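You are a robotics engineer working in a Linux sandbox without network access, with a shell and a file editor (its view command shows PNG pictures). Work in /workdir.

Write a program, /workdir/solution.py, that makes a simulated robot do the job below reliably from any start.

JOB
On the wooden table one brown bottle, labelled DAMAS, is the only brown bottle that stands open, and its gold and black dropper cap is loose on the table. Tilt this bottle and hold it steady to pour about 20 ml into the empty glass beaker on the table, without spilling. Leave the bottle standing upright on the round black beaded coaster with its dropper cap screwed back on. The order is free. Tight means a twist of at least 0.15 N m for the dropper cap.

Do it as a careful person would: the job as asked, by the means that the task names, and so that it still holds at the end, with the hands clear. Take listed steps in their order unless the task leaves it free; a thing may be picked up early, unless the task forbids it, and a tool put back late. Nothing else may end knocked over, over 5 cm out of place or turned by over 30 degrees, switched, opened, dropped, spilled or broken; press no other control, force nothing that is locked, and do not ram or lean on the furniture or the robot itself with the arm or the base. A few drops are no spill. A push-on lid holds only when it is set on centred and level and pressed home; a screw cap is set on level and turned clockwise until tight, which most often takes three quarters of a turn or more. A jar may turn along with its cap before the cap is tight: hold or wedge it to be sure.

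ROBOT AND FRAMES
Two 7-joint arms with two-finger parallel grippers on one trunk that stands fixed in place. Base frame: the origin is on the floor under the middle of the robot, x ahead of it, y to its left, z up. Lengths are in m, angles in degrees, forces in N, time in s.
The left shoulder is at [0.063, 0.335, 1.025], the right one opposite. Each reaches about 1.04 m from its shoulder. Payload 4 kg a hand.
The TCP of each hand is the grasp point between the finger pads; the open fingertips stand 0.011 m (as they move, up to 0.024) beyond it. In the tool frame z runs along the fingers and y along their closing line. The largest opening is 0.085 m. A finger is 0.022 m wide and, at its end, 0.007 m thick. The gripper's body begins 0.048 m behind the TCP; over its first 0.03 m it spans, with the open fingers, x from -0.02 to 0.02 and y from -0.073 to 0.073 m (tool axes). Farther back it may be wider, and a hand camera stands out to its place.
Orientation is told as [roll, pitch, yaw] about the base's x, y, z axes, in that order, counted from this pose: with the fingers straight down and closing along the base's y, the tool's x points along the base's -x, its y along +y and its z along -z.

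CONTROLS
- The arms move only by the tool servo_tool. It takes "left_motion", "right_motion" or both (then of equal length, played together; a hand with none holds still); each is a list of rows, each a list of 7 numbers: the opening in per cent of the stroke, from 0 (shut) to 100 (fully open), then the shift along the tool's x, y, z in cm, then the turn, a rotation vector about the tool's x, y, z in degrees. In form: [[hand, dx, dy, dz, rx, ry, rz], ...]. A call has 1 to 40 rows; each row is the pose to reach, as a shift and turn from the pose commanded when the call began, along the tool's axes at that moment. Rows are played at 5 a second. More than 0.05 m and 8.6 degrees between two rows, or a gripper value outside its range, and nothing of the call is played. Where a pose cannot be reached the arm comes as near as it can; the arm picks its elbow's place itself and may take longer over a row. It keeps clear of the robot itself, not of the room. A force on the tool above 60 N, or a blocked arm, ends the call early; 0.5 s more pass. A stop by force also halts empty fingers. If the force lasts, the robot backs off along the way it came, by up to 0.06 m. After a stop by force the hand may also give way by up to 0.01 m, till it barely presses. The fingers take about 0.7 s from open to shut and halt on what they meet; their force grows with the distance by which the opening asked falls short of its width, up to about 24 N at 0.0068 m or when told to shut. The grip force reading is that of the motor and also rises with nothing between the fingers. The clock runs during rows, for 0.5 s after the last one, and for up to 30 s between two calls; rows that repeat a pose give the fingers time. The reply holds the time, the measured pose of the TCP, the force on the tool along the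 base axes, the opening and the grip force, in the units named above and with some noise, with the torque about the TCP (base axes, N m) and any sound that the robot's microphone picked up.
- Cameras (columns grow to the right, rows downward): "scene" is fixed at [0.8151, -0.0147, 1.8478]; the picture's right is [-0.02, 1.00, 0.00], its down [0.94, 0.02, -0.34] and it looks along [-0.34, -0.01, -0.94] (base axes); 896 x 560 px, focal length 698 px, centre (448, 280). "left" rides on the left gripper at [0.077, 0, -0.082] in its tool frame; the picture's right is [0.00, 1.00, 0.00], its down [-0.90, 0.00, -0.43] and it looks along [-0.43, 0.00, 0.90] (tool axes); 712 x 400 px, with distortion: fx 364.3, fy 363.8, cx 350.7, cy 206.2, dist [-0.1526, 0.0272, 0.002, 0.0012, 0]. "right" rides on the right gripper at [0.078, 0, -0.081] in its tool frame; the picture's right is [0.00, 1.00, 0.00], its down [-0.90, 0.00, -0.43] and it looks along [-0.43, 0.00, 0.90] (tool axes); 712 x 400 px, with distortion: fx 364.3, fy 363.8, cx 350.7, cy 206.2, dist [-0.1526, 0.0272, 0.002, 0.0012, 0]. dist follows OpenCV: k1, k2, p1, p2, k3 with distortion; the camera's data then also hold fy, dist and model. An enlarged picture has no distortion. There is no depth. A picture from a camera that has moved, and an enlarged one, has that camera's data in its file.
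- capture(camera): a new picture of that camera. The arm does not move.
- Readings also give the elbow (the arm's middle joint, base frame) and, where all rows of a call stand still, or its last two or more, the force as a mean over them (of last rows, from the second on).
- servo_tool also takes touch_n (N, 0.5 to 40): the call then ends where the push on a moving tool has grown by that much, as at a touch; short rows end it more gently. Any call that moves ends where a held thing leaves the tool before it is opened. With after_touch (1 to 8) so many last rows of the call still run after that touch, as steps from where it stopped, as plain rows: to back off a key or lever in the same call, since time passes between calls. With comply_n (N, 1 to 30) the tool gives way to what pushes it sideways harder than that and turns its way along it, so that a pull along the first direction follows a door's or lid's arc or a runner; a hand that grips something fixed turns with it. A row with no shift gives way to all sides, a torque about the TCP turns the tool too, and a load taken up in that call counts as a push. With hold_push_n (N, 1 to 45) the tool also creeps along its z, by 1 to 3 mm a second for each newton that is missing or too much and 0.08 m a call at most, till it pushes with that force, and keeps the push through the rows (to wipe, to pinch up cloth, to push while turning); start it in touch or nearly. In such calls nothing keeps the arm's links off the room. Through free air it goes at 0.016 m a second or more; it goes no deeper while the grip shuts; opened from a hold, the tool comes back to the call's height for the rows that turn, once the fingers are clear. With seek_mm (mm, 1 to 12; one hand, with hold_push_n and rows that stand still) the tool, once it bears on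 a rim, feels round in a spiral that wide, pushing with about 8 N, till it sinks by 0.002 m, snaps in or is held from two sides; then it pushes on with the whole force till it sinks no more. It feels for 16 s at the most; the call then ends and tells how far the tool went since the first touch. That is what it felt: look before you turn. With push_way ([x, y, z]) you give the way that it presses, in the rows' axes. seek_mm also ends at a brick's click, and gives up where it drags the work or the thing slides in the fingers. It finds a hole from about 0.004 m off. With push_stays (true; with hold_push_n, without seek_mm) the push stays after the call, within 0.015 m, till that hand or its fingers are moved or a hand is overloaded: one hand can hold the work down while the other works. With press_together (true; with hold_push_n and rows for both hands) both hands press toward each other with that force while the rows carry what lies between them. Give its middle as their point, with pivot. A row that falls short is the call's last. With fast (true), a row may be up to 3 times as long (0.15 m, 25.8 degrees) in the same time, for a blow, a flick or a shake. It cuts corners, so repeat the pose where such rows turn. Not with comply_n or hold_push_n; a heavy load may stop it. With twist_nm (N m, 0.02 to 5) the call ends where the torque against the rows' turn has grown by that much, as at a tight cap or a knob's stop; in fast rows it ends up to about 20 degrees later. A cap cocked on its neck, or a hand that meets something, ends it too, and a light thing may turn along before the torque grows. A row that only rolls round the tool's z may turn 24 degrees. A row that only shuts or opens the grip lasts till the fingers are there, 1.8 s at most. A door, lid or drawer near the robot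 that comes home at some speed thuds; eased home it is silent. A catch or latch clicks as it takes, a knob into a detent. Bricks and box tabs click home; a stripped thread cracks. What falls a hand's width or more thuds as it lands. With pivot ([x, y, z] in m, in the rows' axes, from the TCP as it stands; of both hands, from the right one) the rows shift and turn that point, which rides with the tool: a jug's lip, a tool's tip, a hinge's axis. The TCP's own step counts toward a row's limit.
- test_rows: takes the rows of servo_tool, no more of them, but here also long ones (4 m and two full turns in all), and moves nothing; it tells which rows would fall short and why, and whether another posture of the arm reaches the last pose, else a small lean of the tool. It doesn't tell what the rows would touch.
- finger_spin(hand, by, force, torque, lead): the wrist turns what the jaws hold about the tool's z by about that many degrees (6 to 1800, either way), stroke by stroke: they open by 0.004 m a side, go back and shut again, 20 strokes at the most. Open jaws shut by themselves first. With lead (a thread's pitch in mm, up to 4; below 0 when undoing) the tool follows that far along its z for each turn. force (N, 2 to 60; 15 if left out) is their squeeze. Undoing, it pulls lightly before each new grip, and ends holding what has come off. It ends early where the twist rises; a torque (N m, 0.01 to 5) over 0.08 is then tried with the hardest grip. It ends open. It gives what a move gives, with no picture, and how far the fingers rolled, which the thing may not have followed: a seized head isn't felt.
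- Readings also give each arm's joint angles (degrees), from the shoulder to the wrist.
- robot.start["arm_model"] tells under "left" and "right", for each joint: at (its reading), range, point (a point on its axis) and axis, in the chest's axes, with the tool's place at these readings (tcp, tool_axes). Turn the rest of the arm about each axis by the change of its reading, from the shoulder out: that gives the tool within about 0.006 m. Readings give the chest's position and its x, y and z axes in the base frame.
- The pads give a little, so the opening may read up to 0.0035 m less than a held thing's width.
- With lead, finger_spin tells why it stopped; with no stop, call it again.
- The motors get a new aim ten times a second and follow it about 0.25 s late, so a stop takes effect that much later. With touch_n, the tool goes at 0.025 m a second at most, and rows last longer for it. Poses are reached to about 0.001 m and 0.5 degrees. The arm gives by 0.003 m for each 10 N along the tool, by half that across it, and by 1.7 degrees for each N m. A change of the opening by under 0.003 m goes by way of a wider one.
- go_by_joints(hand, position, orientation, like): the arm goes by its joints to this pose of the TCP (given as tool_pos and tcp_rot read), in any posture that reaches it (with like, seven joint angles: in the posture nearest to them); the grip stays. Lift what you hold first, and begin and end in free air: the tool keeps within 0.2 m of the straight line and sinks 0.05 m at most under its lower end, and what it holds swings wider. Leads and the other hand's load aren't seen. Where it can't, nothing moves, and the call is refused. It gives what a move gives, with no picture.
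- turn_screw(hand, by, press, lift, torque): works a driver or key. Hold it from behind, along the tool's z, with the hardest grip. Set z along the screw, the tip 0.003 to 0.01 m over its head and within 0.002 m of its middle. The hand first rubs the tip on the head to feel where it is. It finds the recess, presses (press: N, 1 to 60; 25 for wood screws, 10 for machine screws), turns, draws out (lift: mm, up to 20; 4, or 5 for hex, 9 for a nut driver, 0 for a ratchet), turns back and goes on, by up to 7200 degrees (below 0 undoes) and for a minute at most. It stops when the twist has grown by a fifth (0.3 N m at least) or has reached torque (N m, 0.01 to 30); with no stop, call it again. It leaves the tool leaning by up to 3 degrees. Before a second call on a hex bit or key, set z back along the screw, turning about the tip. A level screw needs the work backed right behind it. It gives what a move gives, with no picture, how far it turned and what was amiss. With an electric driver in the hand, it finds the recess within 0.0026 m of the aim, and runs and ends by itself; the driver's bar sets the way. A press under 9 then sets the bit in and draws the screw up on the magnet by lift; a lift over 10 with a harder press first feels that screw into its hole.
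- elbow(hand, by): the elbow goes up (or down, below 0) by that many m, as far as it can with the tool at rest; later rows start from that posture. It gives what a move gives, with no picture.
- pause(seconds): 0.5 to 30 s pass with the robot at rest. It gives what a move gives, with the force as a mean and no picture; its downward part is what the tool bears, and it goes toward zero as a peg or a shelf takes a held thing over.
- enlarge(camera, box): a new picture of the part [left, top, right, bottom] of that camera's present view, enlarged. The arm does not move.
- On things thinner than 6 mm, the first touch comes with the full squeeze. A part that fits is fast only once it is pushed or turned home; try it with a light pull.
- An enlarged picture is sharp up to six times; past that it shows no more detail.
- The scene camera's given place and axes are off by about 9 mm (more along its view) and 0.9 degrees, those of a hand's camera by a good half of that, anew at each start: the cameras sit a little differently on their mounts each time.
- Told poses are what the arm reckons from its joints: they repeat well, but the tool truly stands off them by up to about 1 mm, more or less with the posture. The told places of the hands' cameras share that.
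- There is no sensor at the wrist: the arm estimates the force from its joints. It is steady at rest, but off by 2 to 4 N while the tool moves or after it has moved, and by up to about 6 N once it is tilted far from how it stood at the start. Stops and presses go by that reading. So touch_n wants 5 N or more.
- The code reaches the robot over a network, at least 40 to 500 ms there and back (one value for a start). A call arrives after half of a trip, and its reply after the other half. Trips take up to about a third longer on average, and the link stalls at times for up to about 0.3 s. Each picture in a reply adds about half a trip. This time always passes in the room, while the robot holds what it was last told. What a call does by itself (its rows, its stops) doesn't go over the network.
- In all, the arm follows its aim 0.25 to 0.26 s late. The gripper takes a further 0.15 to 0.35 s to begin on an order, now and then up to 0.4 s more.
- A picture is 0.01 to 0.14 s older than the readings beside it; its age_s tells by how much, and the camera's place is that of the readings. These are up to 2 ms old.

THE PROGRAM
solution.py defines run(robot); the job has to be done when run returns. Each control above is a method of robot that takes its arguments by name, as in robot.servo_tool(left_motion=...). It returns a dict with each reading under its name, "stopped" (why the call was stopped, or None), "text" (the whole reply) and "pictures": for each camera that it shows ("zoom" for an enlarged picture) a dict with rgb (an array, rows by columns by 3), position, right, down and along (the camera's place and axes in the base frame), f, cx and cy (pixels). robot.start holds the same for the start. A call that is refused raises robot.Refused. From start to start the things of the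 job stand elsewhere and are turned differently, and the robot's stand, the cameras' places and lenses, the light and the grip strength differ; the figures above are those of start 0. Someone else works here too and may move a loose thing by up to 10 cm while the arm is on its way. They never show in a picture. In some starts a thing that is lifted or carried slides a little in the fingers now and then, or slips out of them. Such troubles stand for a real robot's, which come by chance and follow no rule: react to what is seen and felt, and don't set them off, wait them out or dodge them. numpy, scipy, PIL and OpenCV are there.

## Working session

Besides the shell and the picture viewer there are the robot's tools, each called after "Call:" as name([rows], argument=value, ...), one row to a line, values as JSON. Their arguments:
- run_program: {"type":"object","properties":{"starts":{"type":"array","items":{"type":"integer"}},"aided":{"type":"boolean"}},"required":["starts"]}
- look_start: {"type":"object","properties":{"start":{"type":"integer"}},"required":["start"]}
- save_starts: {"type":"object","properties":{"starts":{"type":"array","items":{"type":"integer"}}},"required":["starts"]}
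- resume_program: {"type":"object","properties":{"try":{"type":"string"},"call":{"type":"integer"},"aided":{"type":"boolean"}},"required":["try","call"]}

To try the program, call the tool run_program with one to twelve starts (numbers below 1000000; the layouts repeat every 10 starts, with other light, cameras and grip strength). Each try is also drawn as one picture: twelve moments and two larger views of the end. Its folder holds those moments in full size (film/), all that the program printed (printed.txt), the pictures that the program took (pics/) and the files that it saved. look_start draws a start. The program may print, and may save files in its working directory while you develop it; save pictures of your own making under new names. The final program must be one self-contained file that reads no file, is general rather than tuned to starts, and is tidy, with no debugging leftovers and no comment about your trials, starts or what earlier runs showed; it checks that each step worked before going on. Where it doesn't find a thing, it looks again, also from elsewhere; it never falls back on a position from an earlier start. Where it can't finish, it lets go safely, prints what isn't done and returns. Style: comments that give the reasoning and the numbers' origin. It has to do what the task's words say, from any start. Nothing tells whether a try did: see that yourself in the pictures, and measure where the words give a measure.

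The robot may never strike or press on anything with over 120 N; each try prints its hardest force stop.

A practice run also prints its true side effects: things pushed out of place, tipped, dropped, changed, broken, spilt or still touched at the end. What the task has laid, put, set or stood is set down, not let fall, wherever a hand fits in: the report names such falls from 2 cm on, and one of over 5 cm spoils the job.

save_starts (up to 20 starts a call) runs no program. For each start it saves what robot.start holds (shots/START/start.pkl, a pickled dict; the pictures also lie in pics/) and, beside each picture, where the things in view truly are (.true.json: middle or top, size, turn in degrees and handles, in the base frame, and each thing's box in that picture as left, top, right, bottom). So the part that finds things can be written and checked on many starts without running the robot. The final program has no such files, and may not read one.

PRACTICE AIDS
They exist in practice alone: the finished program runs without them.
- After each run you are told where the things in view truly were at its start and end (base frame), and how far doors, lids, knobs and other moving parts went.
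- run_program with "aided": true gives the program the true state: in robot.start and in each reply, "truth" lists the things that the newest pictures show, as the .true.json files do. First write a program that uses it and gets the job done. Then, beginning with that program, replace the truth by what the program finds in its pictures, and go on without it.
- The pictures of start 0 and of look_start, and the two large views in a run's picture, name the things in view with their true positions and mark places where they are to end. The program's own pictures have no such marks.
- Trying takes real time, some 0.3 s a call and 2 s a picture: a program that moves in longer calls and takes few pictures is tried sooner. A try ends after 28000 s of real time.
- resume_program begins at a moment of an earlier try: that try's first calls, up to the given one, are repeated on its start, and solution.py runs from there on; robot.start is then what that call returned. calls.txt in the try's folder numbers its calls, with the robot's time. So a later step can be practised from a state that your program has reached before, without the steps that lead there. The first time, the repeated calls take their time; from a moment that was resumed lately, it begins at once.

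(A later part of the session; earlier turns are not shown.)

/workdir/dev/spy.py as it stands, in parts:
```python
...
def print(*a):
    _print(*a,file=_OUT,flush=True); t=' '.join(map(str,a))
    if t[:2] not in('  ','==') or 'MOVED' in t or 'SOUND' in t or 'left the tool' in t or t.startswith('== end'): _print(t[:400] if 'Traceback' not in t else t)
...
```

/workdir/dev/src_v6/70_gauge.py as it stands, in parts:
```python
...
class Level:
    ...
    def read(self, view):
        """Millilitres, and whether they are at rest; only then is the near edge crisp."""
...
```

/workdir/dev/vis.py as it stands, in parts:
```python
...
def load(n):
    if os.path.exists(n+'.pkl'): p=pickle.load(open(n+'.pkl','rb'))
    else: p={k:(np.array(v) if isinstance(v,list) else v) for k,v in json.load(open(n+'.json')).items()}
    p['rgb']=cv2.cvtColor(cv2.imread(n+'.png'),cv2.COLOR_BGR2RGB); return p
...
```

Call:
run_program(starts=[205635,314150,62831,271822,141423,577214,161805,693146,866027,235718,447219,918275])

```text
start 205635: the program ran to its end; ended at 389 s after 236 calls; force stops 0; side effects: none; picture: runs/032_start205635/film.png
truly, at the start (base frame, m): dropper bottle middle [0.638, 0.15, 1.003], turned -19.0 degrees; glass beaker middle [0.647, -0.253, 0.977], turned -175.0 degrees; beaded black coaster middle [0.682, -0.127, 0.951], turned -90.0 degrees; dropper cap middle [0.677, 0.06, 0.955], turned -90.0 degrees
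truly, at the end (base frame, m): dropper bottle middle [0.684, -0.127, 1.01], turned -3.0 degrees; glass beaker middle [0.647, -0.253, 0.977], turned -175.0 degrees; beaded black coaster middle [0.682, -0.127, 0.951], turned -90.0 degrees; dropper cap middle [0.684, -0.127, 1.031], turned 13.0 degrees; short plastic pipette middle [0.833, -0.294, 0.945], turned 16.0 degrees; long glass funnel middle [0.915, -0.201, 1.043], turned -90.0 degrees; small glass funnel middle [0.925, -0.139, 0.985], turned -90.0 degrees; short plastic pipette middle [0.876, -0.297, 0.945], turned 6.0 degrees; small glass funnel middle [0.856, 0.116, 0.985], turned -90.0 degrees; short plastic pipette middle [0.8, 0.181, 0.945], turned 178.0 degrees
The beaker holds about 19 ml.
Done: the bottle stands capped on the coaster.

start 314150: the program ran to its end; ended at 385 s after 205 calls; force stops 0; side effects: none; picture: runs/032_start314150/film.png
truly, at the start (base frame, m): dropper bottle middle [0.77, 0.05, 1.003], turned -90.0 degrees; glass beaker middle [0.679, -0.158, 0.977], turned -172.0 degrees; beaded black coaster middle [0.601, -0.026, 0.951], turned 81.0 degrees; dropper cap middle [0.677, 0.11, 0.955], turned -90.0 degrees
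truly, at the end (base frame, m): dropper bottle middle [0.603, -0.019, 1.01], turned -73.0 degrees; glass beaker middle [0.679, -0.158, 0.977], turned -172.0 degrees; beaded black coaster middle [0.601, -0.026, 0.951], turned 81.0 degrees; dropper cap middle [0.603, -0.019, 1.031], turned 27.0 degrees; short plastic pipette middle [0.833, -0.244, 0.945], turned 16.0 degrees; long glass funnel middle [0.915, -0.151, 1.043], turned -90.0 degrees; small glass funnel middle [0.925, -0.089, 0.985], turned -90.0 degrees; short plastic pipette middle [0.876, -0.247, 0.945], turned 6.0 degrees
The beaker holds about 18 ml.
Done: the bottle stands capped on the coaster.

start 62831: the program ran to its end; ended at 348 s after 207 calls; force stops 0; side effects: none; picture: runs/032_start62831/film.png
truly, at the start (base frame, m): dropper bottle middle [0.667, 0.172, 1.003], turned -86.0 degrees; glass beaker middle [0.81, -0.1, 0.977], turned -90.0 degrees; beaded black coaster middle [0.602, -0.055, 0.951], turned 91.0 degrees; dropper cap middle [0.677, 0.11, 0.955], turned -90.0 degrees
truly, at the end (base frame, m): dropper bottle middle [0.601, -0.055, 1.01], turned -62.0 degrees; glass beaker middle [0.81, -0.1, 0.977], turned -90.0 degrees; beaded black coaster middle [0.602, -0.055, 0.951], turned 91.0 degrees; dropper cap middle [0.601, -0.055, 1.031], turned 45.0 degrees; short plastic pipette middle [0.833, -0.244, 0.945], turned 16.0 degrees; long glass funnel middle [0.915, -0.151, 1.043], turned -90.0 degrees; short plastic pipette middle [0.876, -0.247, 0.945], turned 6.0 degrees; small glass funnel middle [0.925, -0.089, 0.985], turned -90.0 degrees
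The beaker holds about 19 ml.
Done: the bottle stands capped on the coaster.

start 271822: the program ran to its end; ended at 473 s after 226 calls; force stops 0; side effects: none; picture: runs/032_start271822/film.png
truly, at the start (base frame, m): dropper bottle middle [0.77, 0.1, 1.003], turned -90.0 degrees; glass beaker middle [0.81, -0.05, 0.977], turned -90.0 degrees; beaded black coaster middle [0.602, -0.007, 0.951], turned 6.0 degrees; dropper cap middle [0.677, 0.16, 0.955], turned -90.0 degrees
truly, at the end (base frame, m): dropper bottle middle [0.602, -0.005, 1.01], turned -74.0 degrees; glass beaker middle [0.81, -0.05, 0.977], turned -90.0 degrees; beaded black coaster middle [0.602, -0.007, 0.951], turned 6.0 degrees; dropper cap middle [0.602, -0.005, 1.031], turned 23.0 degrees; short plastic pipette middle [0.833, -0.194, 0.945], turned 16.0 degrees; long glass funnel middle [0.915, -0.101, 1.043], turned -90.0 degrees; short plastic pipette middle [0.876, -0.197, 0.945], turned 6.0 degrees; small glass funnel middle [0.925, -0.039, 0.985], turned -90.0 degrees
The beaker holds about 20 ml.
Done: the bottle stands capped on the coaster.

start 141423: the program ran to its end; ended at 439 s after 205 calls; force stops 0; side effects: none; picture: runs/032_start141423/film.png
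truly, at the start (base frame, m): dropper bottle middle [0.77, 0.05, 1.003], turned -90.0 degrees; glass beaker middle [0.81, -0.1, 0.977], turned -90.0 degrees; beaded black coaster middle [0.633, -0.05, 0.951], turned 84.0 degrees; dropper cap middle [0.677, 0.11, 0.955], turned -90.0 degrees
truly, at the end (base frame, m): dropper bottle middle [0.633, -0.048, 1.01], turned -78.0 degrees; glass beaker middle [0.81, -0.1, 0.977], turned -90.0 degrees; beaded black coaster middle [0.633, -0.05, 0.951], turned 84.0 degrees; dropper cap middle [0.633, -0.048, 1.031], turned 40.0 degrees; short plastic pipette middle [0.833, -0.244, 0.945], turned 16.0 degrees; long glass funnel middle [0.915, -0.151, 1.043], turned -90.0 degrees; short plastic pipette middle [0.876, -0.247, 0.945], turned 6.0 degrees; small glass funnel middle [0.925, -0.089, 0.985], turned -90.0 degrees; small glass funnel middle [0.856, 0.166, 0.985], turned -90.0 degrees
The beaker holds about 19 ml.
Done: the bottle stands capped on the coaster.

start 577214: the program ran to its end; ended at 395 s after 224 calls; force stops 0; side effects: none; picture: runs/032_start577214/film.png
truly, at the start (base frame, m): dropper bottle middle [0.676, 0.074, 1.003], turned -27.0 degrees; glass beaker middle [0.86, -0.05, 0.977], turned -90.0 degrees; beaded black coaster middle [0.683, -0.062, 0.951], turned -72.0 degrees; dropper cap middle [0.727, 0.16, 0.955], turned -90.0 degrees
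truly, at the end (base frame, m): dropper bottle middle [0.683, -0.061, 1.01], turned -27.0 degrees; glass beaker middle [0.86, -0.05, 0.977], turned -90.0 degrees; beaded black coaster middle [0.683, -0.062, 0.951], turned -72.0 degrees; dropper cap middle [0.683, -0.061, 1.031], turned 21.0 degrees; short plastic pipette middle [0.883, -0.194, 0.945], turned 16.0 degrees; short plastic pipette middle [0.926, -0.197, 0.945], turned 6.0 degrees; long glass funnel middle [0.965, -0.101, 1.043], turned -90.0 degrees; small glass funnel middle [0.975, -0.039, 0.985], turned -90.0 degrees
The beaker holds about 19 ml.
Done: the bottle stands capped on the coaster.

start 161805: the program ran to its end; ended at 397 s after 239 calls; force stops 0; side effects: none; picture: runs/032_start161805/film.png
truly, at the start (base frame, m): dropper bottle middle [0.638, 0.15, 1.003], turned -19.0 degrees; glass beaker middle [0.647, -0.253, 0.977], turned -175.0 degrees; beaded black coaster middle [0.682, -0.127, 0.951], turned -90.0 degrees; dropper cap middle [0.677, 0.06, 0.955], turned -90.0 degrees
truly, at the end (base frame, m): dropper bottle middle [0.681, -0.126, 1.01], turned -2.0 degrees; glass beaker middle [0.647, -0.253, 0.977], turned -175.0 degrees; beaded black coaster middle [0.682, -0.127, 0.951], turned -90.0 degrees; dropper cap middle [0.681, -0.126, 1.031], turned 6.0 degrees; short plastic pipette middle [0.833, -0.294, 0.945], turned 16.0 degrees; long glass funnel middle [0.915, -0.201, 1.043], turned -90.0 degrees; small glass funnel middle [0.925, -0.139, 0.985], turned -90.0 degrees; short plastic pipette middle [0.876, -0.297, 0.945], turned 6.0 degrees; small glass funnel middle [0.856, 0.116, 0.985], turned -90.0 degrees; short plastic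 pipette middle [0.8, 0.181, 0.945], turned 178.0 degrees
The beaker holds about 22 ml.
Done: the bottle stands capped on the coaster.

start 693146: the program ran to its end; ended at 396 s after 219 calls; force stops 0; side effects: none; picture: runs/032_start693146/film.png
truly, at the start (base frame, m): dropper bottle middle [0.634, 0.081, 1.003], turned -47.0 degrees; glass beaker middle [0.81, -0.05, 0.977], turned -90.0 degrees; beaded black coaster middle [0.602, -0.064, 0.951], turned 2.0 degrees; dropper cap middle [0.677, 0.16, 0.955], turned -90.0 degrees
truly, at the end (base frame, m): dropper bottle middle [0.6, -0.063, 1.01], turned -50.0 degrees; glass beaker middle [0.81, -0.05, 0.977], turned -90.0 degrees; beaded black coaster middle [0.602, -0.064, 0.951], turned 2.0 degrees; dropper cap middle [0.6, -0.063, 1.031], turned 49.0 degrees; short plastic pipette middle [0.833, -0.194, 0.945], turned 16.0 degrees; short plastic pipette middle [0.876, -0.197, 0.945], turned 6.0 degrees; long glass funnel middle [0.915, -0.101, 1.043], turned -90.0 degrees; small glass funnel middle [0.925, -0.039, 0.985], turned -90.0 degrees
The beaker holds about 21 ml.
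Done: the bottle stands capped on the coaster.

start 866027: the program ran to its end; ended at 444 s after 234 calls; force stops 0; side effects: none; picture: runs/032_start866027/film.png
truly, at the start (base frame, m): dropper bottle middle [0.82, 0.05, 1.003], turned -90.0 degrees; glass beaker middle [0.86, -0.1, 0.977], turned -90.0 degrees; beaded black coaster middle [0.678, -0.088, 0.951], turned 8.0 degrees
truly, at the end (base frame, m): dropper bottle middle [0.677, -0.088, 1.01], turned -55.0 degrees; glass beaker middle [0.86, -0.1, 0.977], turned -90.0 degrees; beaded black coaster middle [0.678, -0.088, 0.951], turned 8.0 degrees; dropper cap middle [0.677, -0.088, 1.031], turned 73.0 degrees; short plastic pipette middle [0.883, -0.244, 0.945], turned 16.0 degrees; long glass funnel middle [0.965, -0.151, 1.043], turned -90.0 degrees; short plastic pipette middle [0.926, -0.247, 0.945], turned 6.0 degrees; small glass funnel middle [0.975, -0.089, 0.985], turned -90.0 degrees
The beaker holds about 19 ml.
Trying again, as the capped bottle has slipped in the right hand.
Trying again, as the capped bottle has slipped in the right hand.
Done: the bottle stands capped on the coaster.

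start 235718: the program ran to its end; ended at 355 s after 213 calls; force stops 0; side effects: none; picture: runs/032_start235718/film.png
truly, at the start (base frame, m): dropper bottle middle [0.82, 0.05, 1.003], turned -90.0 degrees; glass beaker middle [0.716, -0.202, 0.977], turned -65.0 degrees; beaded black coaster middle [0.66, -0.061, 0.951], turned 70.0 degrees; dropper cap middle [0.727, 0.11, 0.955], turned -90.0 degrees
truly, at the end (base frame, m): dropper bottle middle [0.66, -0.059, 1.01], turned -72.0 degrees; glass beaker middle [0.716, -0.202, 0.977], turned -65.0 degrees; beaded black coaster middle [0.66, -0.061, 0.951], turned 70.0 degrees; dropper cap middle [0.66, -0.059, 1.031], turned 39.0 degrees; short plastic pipette middle [0.883, -0.244, 0.945], turned 16.0 degrees; long glass funnel middle [0.965, -0.151, 1.043], turned -90.0 degrees; short plastic pipette middle [0.926, -0.247, 0.945], turned 6.0 degrees; small glass funnel middle [0.975, -0.089, 0.985], turned -90.0 degrees
The beaker holds about 22 ml.
Done: the bottle stands capped on the coaster.

start 447219: the program ran to its end; ended at 391 s after 208 calls; force stops 0; side effects: none; picture: runs/032_start447219/film.png
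truly, at the start (base frame, m): dropper bottle middle [0.688, 0.051, 1.003], turned -159.0 degrees; glass beaker middle [0.86, -0.1, 0.977], turned -90.0 degrees; beaded black coaster middle [0.673, -0.1, 0.951], turned 6.0 degrees; dropper cap middle [0.727, 0.11, 0.955], turned -90.0 degrees
truly, at the end (base frame, m): dropper bottle middle [0.671, -0.102, 1.01], turned 161.0 degrees; glass beaker middle [0.86, -0.1, 0.977], turned -90.0 degrees; beaded black coaster middle [0.673, -0.1, 0.951], turned 6.0 degrees; dropper cap middle [0.671, -0.102, 1.031], turned 52.0 degrees; short plastic pipette middle [0.883, -0.244, 0.945], turned 16.0 degrees; short plastic pipette middle [0.926, -0.247, 0.945], turned 6.0 degrees; long glass funnel middle [0.965, -0.151, 1.043], turned -90.0 degrees; small glass funnel middle [0.975, -0.089, 0.985], turned -90.0 degrees
The beaker holds about 19 ml.
Done: the bottle stands capped on the coaster.

start 918275: the program ran to its end; ended at 404 s after 225 calls; force stops 0; side effects: none; picture: runs/032_start918275/film.png
truly, at the start (base frame, m): dropper bottle middle [0.638, 0.15, 1.003], turned -19.0 degrees; glass beaker middle [0.647, -0.253, 0.977], turned -175.0 degrees; beaded black coaster middle [0.682, -0.127, 0.951], turned -90.0 degrees; dropper cap middle [0.677, 0.06, 0.955], turned -90.0 degrees
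truly, at the end (base frame, m): dropper bottle middle [0.681, -0.127, 1.01], turned -53.0 degrees; glass beaker middle [0.647, -0.253, 0.977], turned -175.0 degrees; beaded black coaster middle [0.682, -0.127, 0.951], turned -90.0 degrees; dropper cap middle [0.681, -0.127, 1.031], turned 21.0 degrees; short plastic pipette middle [0.833, -0.294, 0.945], turned 16.0 degrees; long glass funnel middle [0.915, -0.201, 1.043], turned -90.0 degrees; small glass funnel middle [0.925, -0.139, 0.985], turned -90.0 degrees; short plastic pipette middle [0.876, -0.297, 0.945], turned 6.0 degrees; small glass funnel middle [0.856, 0.116, 0.985], turned -90.0 degrees; short plastic pipette middle [0.8, 0.181, 0.945], turned 178.0 degrees
The beaker holds about 21 ml.
Done: the bottle stands capped on the coaster.
```

```bash
cd /workdir && cp solution.py dev/final_v4.py && python3 dev/finals.py 032 && cat dev/finals.py && for d in runs/032_*; do echo $d $(grep -c pause $d/calls.txt) $(grep -c finger_spin $d/calls.txt); done
```

```text
import sys,glob,json,cv2,numpy as np,os
def last_beaker(run):
    zs=sorted(glob.glob(f'runs/{run}/pics/*_zoom.png'))
    out=None
    for z in zs:
        j=json.load(open(z[:-4]+'.json'))
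        # watching camera is upside down: picture's down points up
        if j['down'][2]>0.5 and abs(j['along'][2]+0.34)<0.08 and j['position'][2]<1.07: out=z
    return out
if __name__=='__main__':
    runs=sorted(os.path.basename(p) for p in glob.glob(f'runs/{sys.argv[1]}_start*'))
    ims=[]
    for r in runs:
        z=last_beaker(r); im=cv2.imread(z)[::-1,::-1].copy()
        im=cv2.resize(im,(480,int(480*im.shape[0]/im.shape[1])),interpolation=cv2.INTER_AREA)
        c=np.zeros((270,480,3),np.uint8); c[:min(270,len(im))]=im[:270]
        t=[l for l in open(f'runs/{r}/printed.txt') if 'holds' in l]
        cv2.putText(c,r+' '+(t[-1].split()[-2] if t else '?'),(5,20),0,0.6,(0,255,255),2)
        ims.append(c)
    while len(ims)%4: ims.append(0*ims[0])
    cv2.imwrite('/tmp/w/a.png',np.vstack([np.hstack(ims[i:i+4]) for i in range(0,len(ims),4)]))
runs/032_start141423 10 1
runs/032_start161805 13 1
runs/032_start205635 13 1
runs/032_start235718 10 1
runs/032_start271822 19 1
runs/032_start314150 9 1
runs/032_start447219 8 1
runs/032_start577214 16 1
runs/032_start62831 7 1
runs/032_start693146 17 1
runs/032_start866027 14 1
runs/032_start918275 9 1
```

View /tmp/w/a.png

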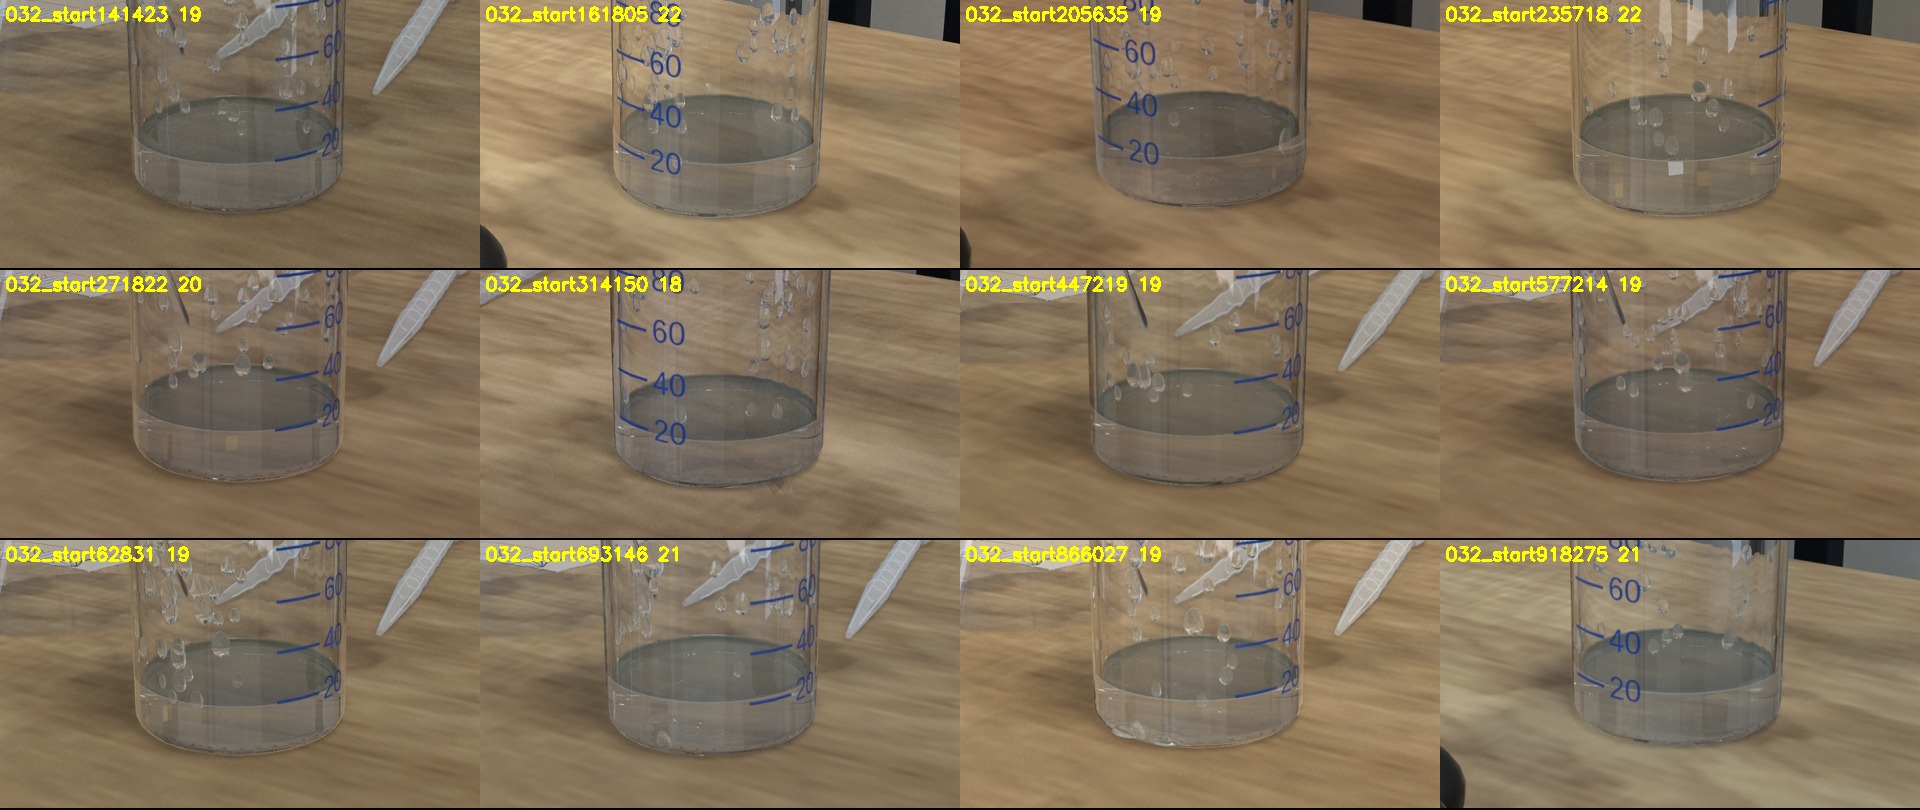

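View /workdir/runs/032_start866027/film.png

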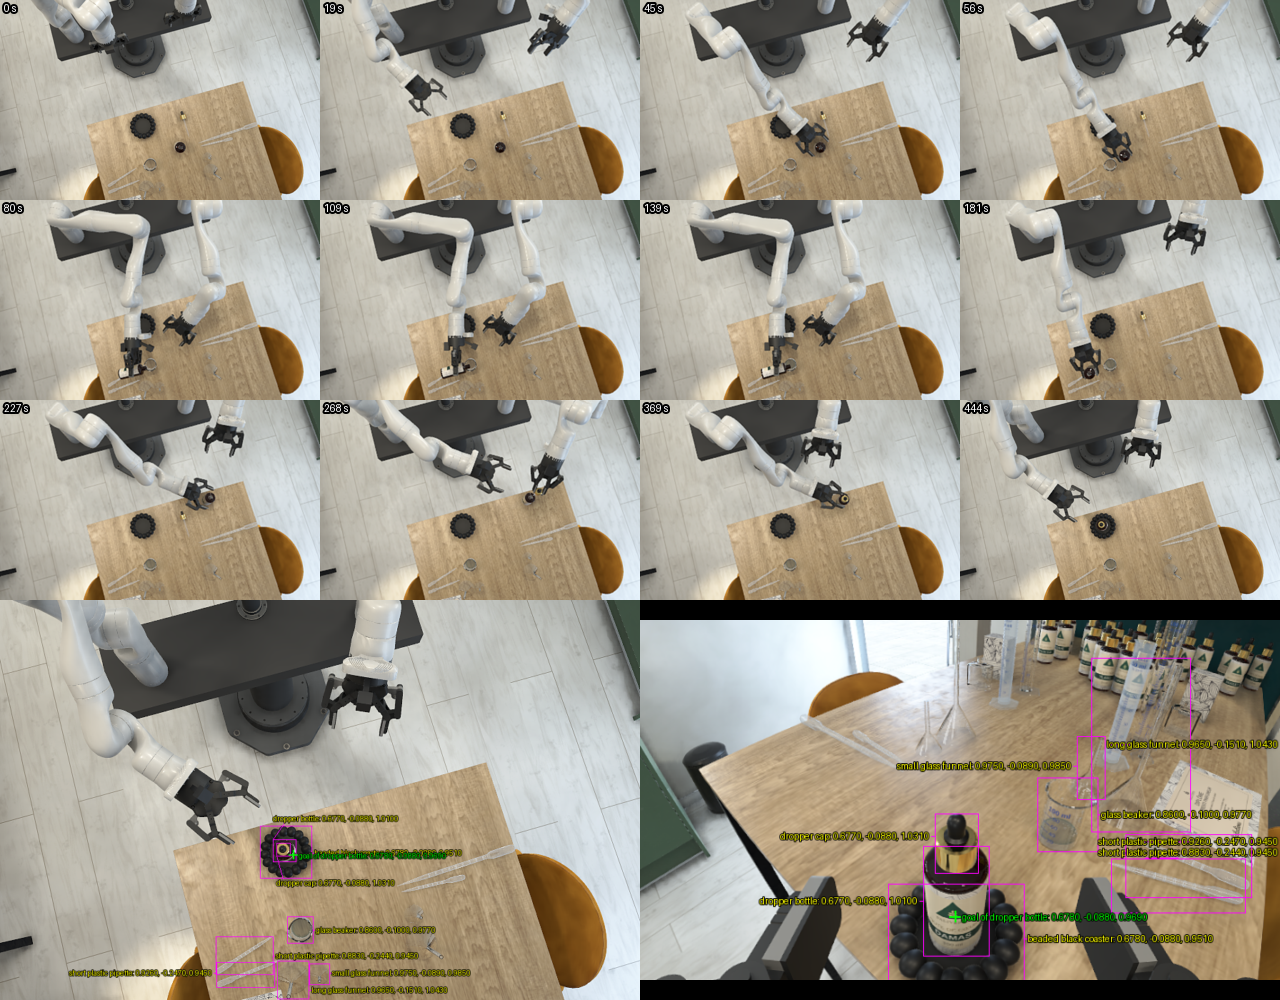

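Call:
run_program(starts=[120450,733101,58812,904573,346684,215906,672397,481168,799939,33847,550282,187654])

```text
start 120450: the program ran to its end; ended at 352 s after 203 calls; force stops 0; side effects: none; picture: runs/033_start120450/film.png
truly, at the start (base frame, m): dropper bottle middle [0.77, 0.05, 1.003], turned -90.0 degrees; glass beaker middle [0.679, -0.158, 0.977], turned -172.0 degrees; beaded black coaster middle [0.601, -0.026, 0.951], turned 81.0 degrees; dropper cap middle [0.677, 0.11, 0.955], turned -90.0 degrees
truly, at the end (base frame, m): dropper bottle middle [0.599, -0.025, 1.01], turned -79.0 degrees; glass beaker middle [0.679, -0.158, 0.977], turned -172.0 degrees; beaded black coaster middle [0.601, -0.026, 0.951], turned 81.0 degrees; dropper cap middle [0.599, -0.025, 1.031], turned 41.0 degrees; short plastic pipette middle [0.833, -0.244, 0.945], turned 16.0 degrees; long glass funnel middle [0.915, -0.151, 1.043], turned -90.0 degrees; small glass funnel middle [0.925, -0.089, 0.985], turned -90.0 degrees; short plastic pipette middle [0.876, -0.247, 0.945], turned 6.0 degrees
The beaker holds about 20 ml.
Done: the bottle stands capped on the coaster.

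start 733101: the program ran to its end; ended at 444 s after 252 calls; force stops 0; side effects: none; picture: runs/033_start733101/film.png
truly, at the start (base frame, m): dropper bottle middle [0.667, 0.172, 1.003], turned -86.0 degrees; glass beaker middle [0.81, -0.1, 0.977], turned -90.0 degrees; beaded black coaster middle [0.602, -0.055, 0.951], turned 91.0 degrees; dropper cap middle [0.677, 0.11, 0.955], turned -90.0 degrees
truly, at the end (base frame, m): dropper bottle middle [0.602, -0.055, 1.01], turned -73.0 degrees; glass beaker middle [0.81, -0.1, 0.977], turned -90.0 degrees; beaded black coaster middle [0.602, -0.055, 0.951], turned 91.0 degrees; dropper cap middle [0.602, -0.055, 1.031], turned 6.0 degrees; short plastic pipette middle [0.833, -0.244, 0.945], turned 16.0 degrees; long glass funnel middle [0.915, -0.151, 1.043], turned -90.0 degrees; short plastic pipette middle [0.876, -0.247, 0.945], turned 6.0 degrees; small glass funnel middle [0.925, -0.089, 0.985], turned -90.0 degrees
The beaker holds about 19 ml.
Done: the bottle stands capped on the coaster.

start 58812: the program ran to its end; ended at 365 s after 208 calls; force stops 0; side effects: none; picture: runs/033_start58812/film.png
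truly, at the start (base frame, m): dropper bottle middle [0.77, 0.1, 1.003], turned -90.0 degrees; glass beaker middle [0.81, -0.05, 0.977], turned -90.0 degrees; beaded black coaster middle [0.602, -0.007, 0.951], turned 6.0 degrees; dropper cap middle [0.677, 0.16, 0.955], turned -90.0 degrees
truly, at the end (base frame, m): dropper bottle middle [0.602, -0.006, 1.01], turned -72.0 degrees; glass beaker middle [0.81, -0.05, 0.977], turned -90.0 degrees; beaded black coaster middle [0.602, -0.007, 0.951], turned 6.0 degrees; dropper cap middle [0.602, -0.006, 1.031], turned 59.0 degrees; short plastic pipette middle [0.833, -0.194, 0.945], turned 16.0 degrees; long glass funnel middle [0.915, -0.101, 1.043], turned -90.0 degrees; short plastic pipette middle [0.876, -0.197, 0.945], turned 6.0 degrees; small glass funnel middle [0.925, -0.039, 0.985], turned -90.0 degrees
The beaker holds about 22 ml.
Done: the bottle stands capped on the coaster.

start 904573: the program ran to its end; ended at 362 s after 216 calls; force stops 0; side effects: none; picture: runs/033_start904573/film.png
truly, at the start (base frame, m): dropper bottle middle [0.77, 0.05, 1.003], turned -90.0 degrees; glass beaker middle [0.81, -0.1, 0.977], turned -90.0 degrees; beaded black coaster middle [0.633, -0.05, 0.951], turned 84.0 degrees; dropper cap middle [0.677, 0.11, 0.955], turned -90.0 degrees
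truly, at the end (base frame, m): dropper bottle middle [0.632, -0.05, 1.01], turned -79.0 degrees; glass beaker middle [0.81, -0.1, 0.977], turned -90.0 degrees; beaded black coaster middle [0.633, -0.05, 0.951], turned 84.0 degrees; dropper cap middle [0.632, -0.05, 1.031], turned 41.0 degrees; short plastic pipette middle [0.833, -0.244, 0.945], turned 16.0 degrees; long glass funnel middle [0.915, -0.151, 1.043], turned -90.0 degrees; short plastic pipette middle [0.876, -0.247, 0.945], turned 6.0 degrees; small glass funnel middle [0.925, -0.089, 0.985], turned -90.0 degrees; small glass funnel middle [0.856, 0.166, 0.985], turned -90.0 degrees
The beaker holds about 22 ml.
Done: the bottle stands capped on the coaster.

start 346684: the program ran to its end; ended at 623 s after 297 calls; force stops 0; side effects: none; picture: runs/033_start346684/film.png
truly, at the start (base frame, m): dropper bottle middle [0.676, 0.074, 1.003], turned -27.0 degrees; glass beaker middle [0.86, -0.05, 0.977], turned -90.0 degrees; beaded black coaster middle [0.683, -0.062, 0.951], turned -72.0 degrees; dropper cap middle [0.727, 0.16, 0.955], turned -90.0 degrees
truly, at the end (base frame, m): dropper bottle middle [0.682, -0.063, 1.01], turned -31.0 degrees; glass beaker middle [0.86, -0.05, 0.977], turned -90.0 degrees; beaded black coaster middle [0.683, -0.062, 0.951], turned -72.0 degrees; dropper cap middle [0.682, -0.063, 1.031], turned 30.0 degrees; short plastic pipette middle [0.883, -0.194, 0.945], turned 16.0 degrees; short plastic pipette middle [0.926, -0.197, 0.945], turned 6.0 degrees; long glass funnel middle [0.965, -0.101, 1.043], turned -90.0 degrees; small glass funnel middle [0.975, -0.039, 0.985], turned -90.0 degrees
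Trying again, as the bottle has slipped in the right hand.
The beaker holds about 20 ml.
Trying again, as the bottle has slipped in the right hand.
Done: the bottle stands capped on the coaster.

start 215906: the program ran to its end; ended at 368 s after 212 calls; force stops 0; side effects: none; picture: runs/033_start215906/film.png
truly, at the start (base frame, m): dropper bottle middle [0.634, 0.081, 1.003], turned -47.0 degrees; glass beaker middle [0.81, -0.05, 0.977], turned -90.0 degrees; beaded black coaster middle [0.602, -0.064, 0.951], turned 2.0 degrees; dropper cap middle [0.677, 0.16, 0.955], turned -90.0 degrees
truly, at the end (base frame, m): dropper bottle middle [0.603, -0.062, 1.01], turned -50.0 degrees; glass beaker middle [0.81, -0.05, 0.977], turned -90.0 degrees; beaded black coaster middle [0.602, -0.064, 0.951], turned 2.0 degrees; dropper cap middle [0.603, -0.062, 1.031], turned 50.0 degrees; short plastic pipette middle [0.833, -0.194, 0.945], turned 16.0 degrees; short plastic pipette middle [0.876, -0.197, 0.945], turned 6.0 degrees; long glass funnel middle [0.915, -0.101, 1.043], turned -90.0 degrees; small glass funnel middle [0.925, -0.039, 0.985], turned -90.0 degrees
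The beaker holds about 20 ml.
Done: the bottle stands capped on the coaster.

start 672397: the program ran to its end; ended at 389 s after 222 calls; force stops 0; side effects: none; picture: runs/033_start672397/film.png
truly, at the start (base frame, m): dropper bottle middle [0.82, 0.05, 1.003], turned -90.0 degrees; glass beaker middle [0.86, -0.1, 0.977], turned -90.0 degrees; beaded black coaster middle [0.678, -0.088, 0.951], turned 8.0 degrees; dropper cap middle [0.727, 0.11, 0.955], turned -90.0 degrees
truly, at the end (base frame, m): dropper bottle middle [0.677, -0.087, 1.01], turned -78.0 degrees; glass beaker middle [0.86, -0.1, 0.977], turned -90.0 degrees; beaded black coaster middle [0.678, -0.088, 0.951], turned 8.0 degrees; dropper cap middle [0.677, -0.087, 1.031], turned 42.0 degrees; short plastic pipette middle [0.883, -0.244, 0.945], turned 16.0 degrees; short plastic pipette middle [0.926, -0.247, 0.945], turned 6.0 degrees; long glass funnel middle [0.965, -0.151, 1.043], turned -90.0 degrees; small glass funnel middle [0.975, -0.089, 0.985], turned -90.0 degrees
The beaker holds about 20 ml.
Done: the bottle stands capped on the coaster.

start 481168: the program ran to its end; ended at 397 s after 216 calls; force stops 0; side effects: none; picture: runs/033_start481168/film.png
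truly, at the start (base frame, m): dropper bottle middle [0.82, 0.05, 1.003], turned -90.0 degrees; glass beaker middle [0.716, -0.202, 0.977], turned -65.0 degrees; beaded black coaster middle [0.66, -0.061, 0.951], turned 70.0 degrees; dropper cap middle [0.727, 0.11, 0.955], turned -90.0 degrees
truly, at the end (base frame, m): dropper bottle middle [0.658, -0.059, 1.01], turned -76.0 degrees; glass beaker middle [0.716, -0.202, 0.977], turned -65.0 degrees; beaded black coaster middle [0.66, -0.061, 0.951], turned 70.0 degrees; dropper cap middle [0.658, -0.059, 1.031], turned 44.0 degrees; short plastic pipette middle [0.883, -0.244, 0.945], turned 16.0 degrees; long glass funnel middle [0.965, -0.151, 1.043], turned -90.0 degrees; short plastic pipette middle [0.926, -0.247, 0.945], turned 6.0 degrees; small glass funnel middle [0.975, -0.089, 0.985], turned -90.0 degrees
The beaker holds about 19 ml.
Done: the bottle stands capped on the coaster.

start 799939: the program ran to its end; ended at 398 s after 217 calls; force stops 0; side effects: none; picture: runs/033_start799939/film.png
truly, at the start (base frame, m): dropper bottle middle [0.688, 0.051, 1.003], turned -159.0 degrees; glass beaker middle [0.86, -0.1, 0.977], turned -90.0 degrees; beaded black coaster middle [0.673, -0.1, 0.951], turned 6.0 degrees
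truly, at the end (base frame, m): dropper bottle middle [0.671, -0.099, 1.01], turned 153.0 degrees; glass beaker middle [0.86, -0.1, 0.977], turned -90.0 degrees; beaded black coaster middle [0.673, -0.1, 0.951], turned 6.0 degrees; dropper cap middle [0.671, -0.099, 1.031], turned 24.0 degrees; short plastic pipette middle [0.883, -0.244, 0.945], turned 16.0 degrees; short plastic pipette middle [0.926, -0.247, 0.945], turned 6.0 degrees; long glass funnel middle [0.965, -0.151, 1.043], turned -90.0 degrees; small glass funnel middle [0.975, -0.089, 0.985], turned -90.0 degrees
The beaker holds about 21 ml.
Done: the bottle stands capped on the coaster.

start 33847: the program ran to its end; ended at 393 s after 208 calls; force stops 0; side effects: none; picture: runs/033_start33847/film.png
truly, at the start (base frame, m): dropper bottle middle [0.82, 0.05, 1.003], turned -90.0 degrees; glass beaker middle [0.86, -0.1, 0.977], turned -90.0 degrees; beaded black coaster middle [0.678, -0.088, 0.951], turned 8.0 degrees; dropper cap middle [0.727, 0.11, 0.955], turned -90.0 degrees
truly, at the end (base frame, m): dropper bottle middle [0.681, -0.086, 1.01], turned -73.0 degrees; glass beaker middle [0.86, -0.1, 0.977], turned -90.0 degrees; beaded black coaster middle [0.678, -0.088, 0.951], turned 8.0 degrees; dropper cap middle [0.681, -0.086, 1.031], turned 27.0 degrees; short plastic pipette middle [0.883, -0.244, 0.945], turned 16.0 degrees; short plastic pipette middle [0.926, -0.247, 0.945], turned 6.0 degrees; long glass funnel middle [0.965, -0.151, 1.043], turned -90.0 degrees; small glass funnel middle [0.975, -0.089, 0.985], turned -90.0 degrees
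The beaker holds about 19 ml.
Done: the bottle stands capped on the coaster.

start 550282: the program ran to its end; ended at 434 s after 211 calls; force stops 0; side effects: none; picture: runs/033_start550282/film.png
truly, at the start (base frame, m): dropper bottle middle [0.77, 0.1, 1.003], turned -90.0 degrees; glass beaker middle [0.81, -0.05, 0.977], turned -90.0 degrees; beaded black coaster middle [0.602, -0.007, 0.951], turned 6.0 degrees; dropper cap middle [0.677, 0.16, 0.955], turned -90.0 degrees
truly, at the end (base frame, m): dropper bottle middle [0.604, -0.006, 1.01], turned -78.0 degrees; glass beaker middle [0.81, -0.05, 0.977], turned -90.0 degrees; beaded black coaster middle [0.602, -0.007, 0.951], turned 6.0 degrees; dropper cap middle [0.604, -0.006, 1.031], turned 42.0 degrees; short plastic pipette middle [0.833, -0.194, 0.945], turned 16.0 degrees; long glass funnel middle [0.915, -0.101, 1.043], turned -90.0 degrees; short plastic pipette middle [0.876, -0.197, 0.945], turned 6.0 degrees; small glass funnel middle [0.925, -0.039, 0.985], turned -90.0 degrees
The beaker holds about 19 ml.
Done: the bottle stands capped on the coaster.

start 187654: the program ran to its end; ended at 422 s after 254 calls; force stops 0; side effects: none; picture: runs/033_start187654/film.png
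truly, at the start (base frame, m): dropper bottle middle [0.676, 0.074, 1.003], turned -27.0 degrees; glass beaker middle [0.86, -0.05, 0.977], turned -90.0 degrees; beaded black coaster middle [0.683, -0.062, 0.951], turned -72.0 degrees; dropper cap middle [0.727, 0.16, 0.955], turned -90.0 degrees
truly, at the end (base frame, m): dropper bottle middle [0.684, -0.059, 1.01], turned -28.0 degrees; glass beaker middle [0.86, -0.05, 0.977], turned -90.0 degrees; beaded black coaster middle [0.683, -0.062, 0.951], turned -72.0 degrees; dropper cap middle [0.684, -0.059, 1.031], turned 55.0 degrees; short plastic pipette middle [0.883, -0.194, 0.945], turned 16.0 degrees; short plastic pipette middle [0.926, -0.197, 0.945], turned 6.0 degrees; long glass funnel middle [0.965, -0.101, 1.043], turned -90.0 degrees; small glass funnel middle [0.975, -0.039, 0.985], turned -90.0 degrees
Trying again, as the bottle has slipped in the right hand.
The beaker holds about 19 ml.
Done: the bottle stands capped on the coaster.
```

```bash
cd /workdir && python3 dev/finals.py 033 && python3 - <<'E'
import glob,json,os,cv2,numpy as np
# attempts at capping (side close-ups by the right camera) and finger_spin calls; plus the last picture of each try
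ims=[]
for d in sorted(glob.glob('runs/03[23]_start*')):
    n=0
    for z in sorted(glob.glob(d+'/pics/*_zoom.json')):
        j=json.load(open(z))
        if j['position'][2]>1.29 and j['down'][2]<-0.7 and j['along'][1]>0.5: n+=1
    print(os.path.basename(d),'cap measured',n,'spins',open(d+'/calls.txt').read().count('finger_spin'))
    f=sorted(glob.glob(d+'/pics/*_right.png'),key=lambda f:int(os.path.basename(f).split('_')[0]))[-1]
    im=cv2.imread(f)[20:400,200:516].copy(); cv2.putText(im,os.path.basename(d)[9:],(4,18),0,0.6,(0,255,255),2); ims.append(cv2.resize(im,(237,285),interpolation=cv2.INTER_AREA))
cv2.imwrite('/tmp/w/b.png',np.vstack([np.hstack(ims[i:i+8]) for i in range(0,24,8)]))
E
```

```text
032_start141423 cap measured 1 spins 1
032_start161805 cap measured 1 spins 1
032_start205635 cap measured 1 spins 1
032_start235718 cap measured 1 spins 1
032_start271822 cap measured 1 spins 1
032_start314150 cap measured 1 spins 1
032_start447219 cap measured 1 spins 1
032_start577214 cap measured 1 spins 1
032_start62831 cap measured 1 spins 1
032_start693146 cap measured 1 spins 1
032_start866027 cap measured 1 spins 1
032_start918275 cap measured 1 spins 1
033_start120450 cap measured 1 spins 1
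033_start187654 cap measured 1 spins 1
033_start215906 cap measured 1 spins 1
033_start33847 cap measured 1 spins 1
033_start346684 cap measured 1 spins 1
033_start481168 cap measured 1 spins 1
033_start550282 cap measured 1 spins 1
033_start58812 cap measured 1 spins 1
033_start672397 cap measured 1 spins 1
033_start733101 cap measured 2 spins 1
033_start799939 cap measured 1 spins 1
033_start904573 cap measured 1 spins 1
```

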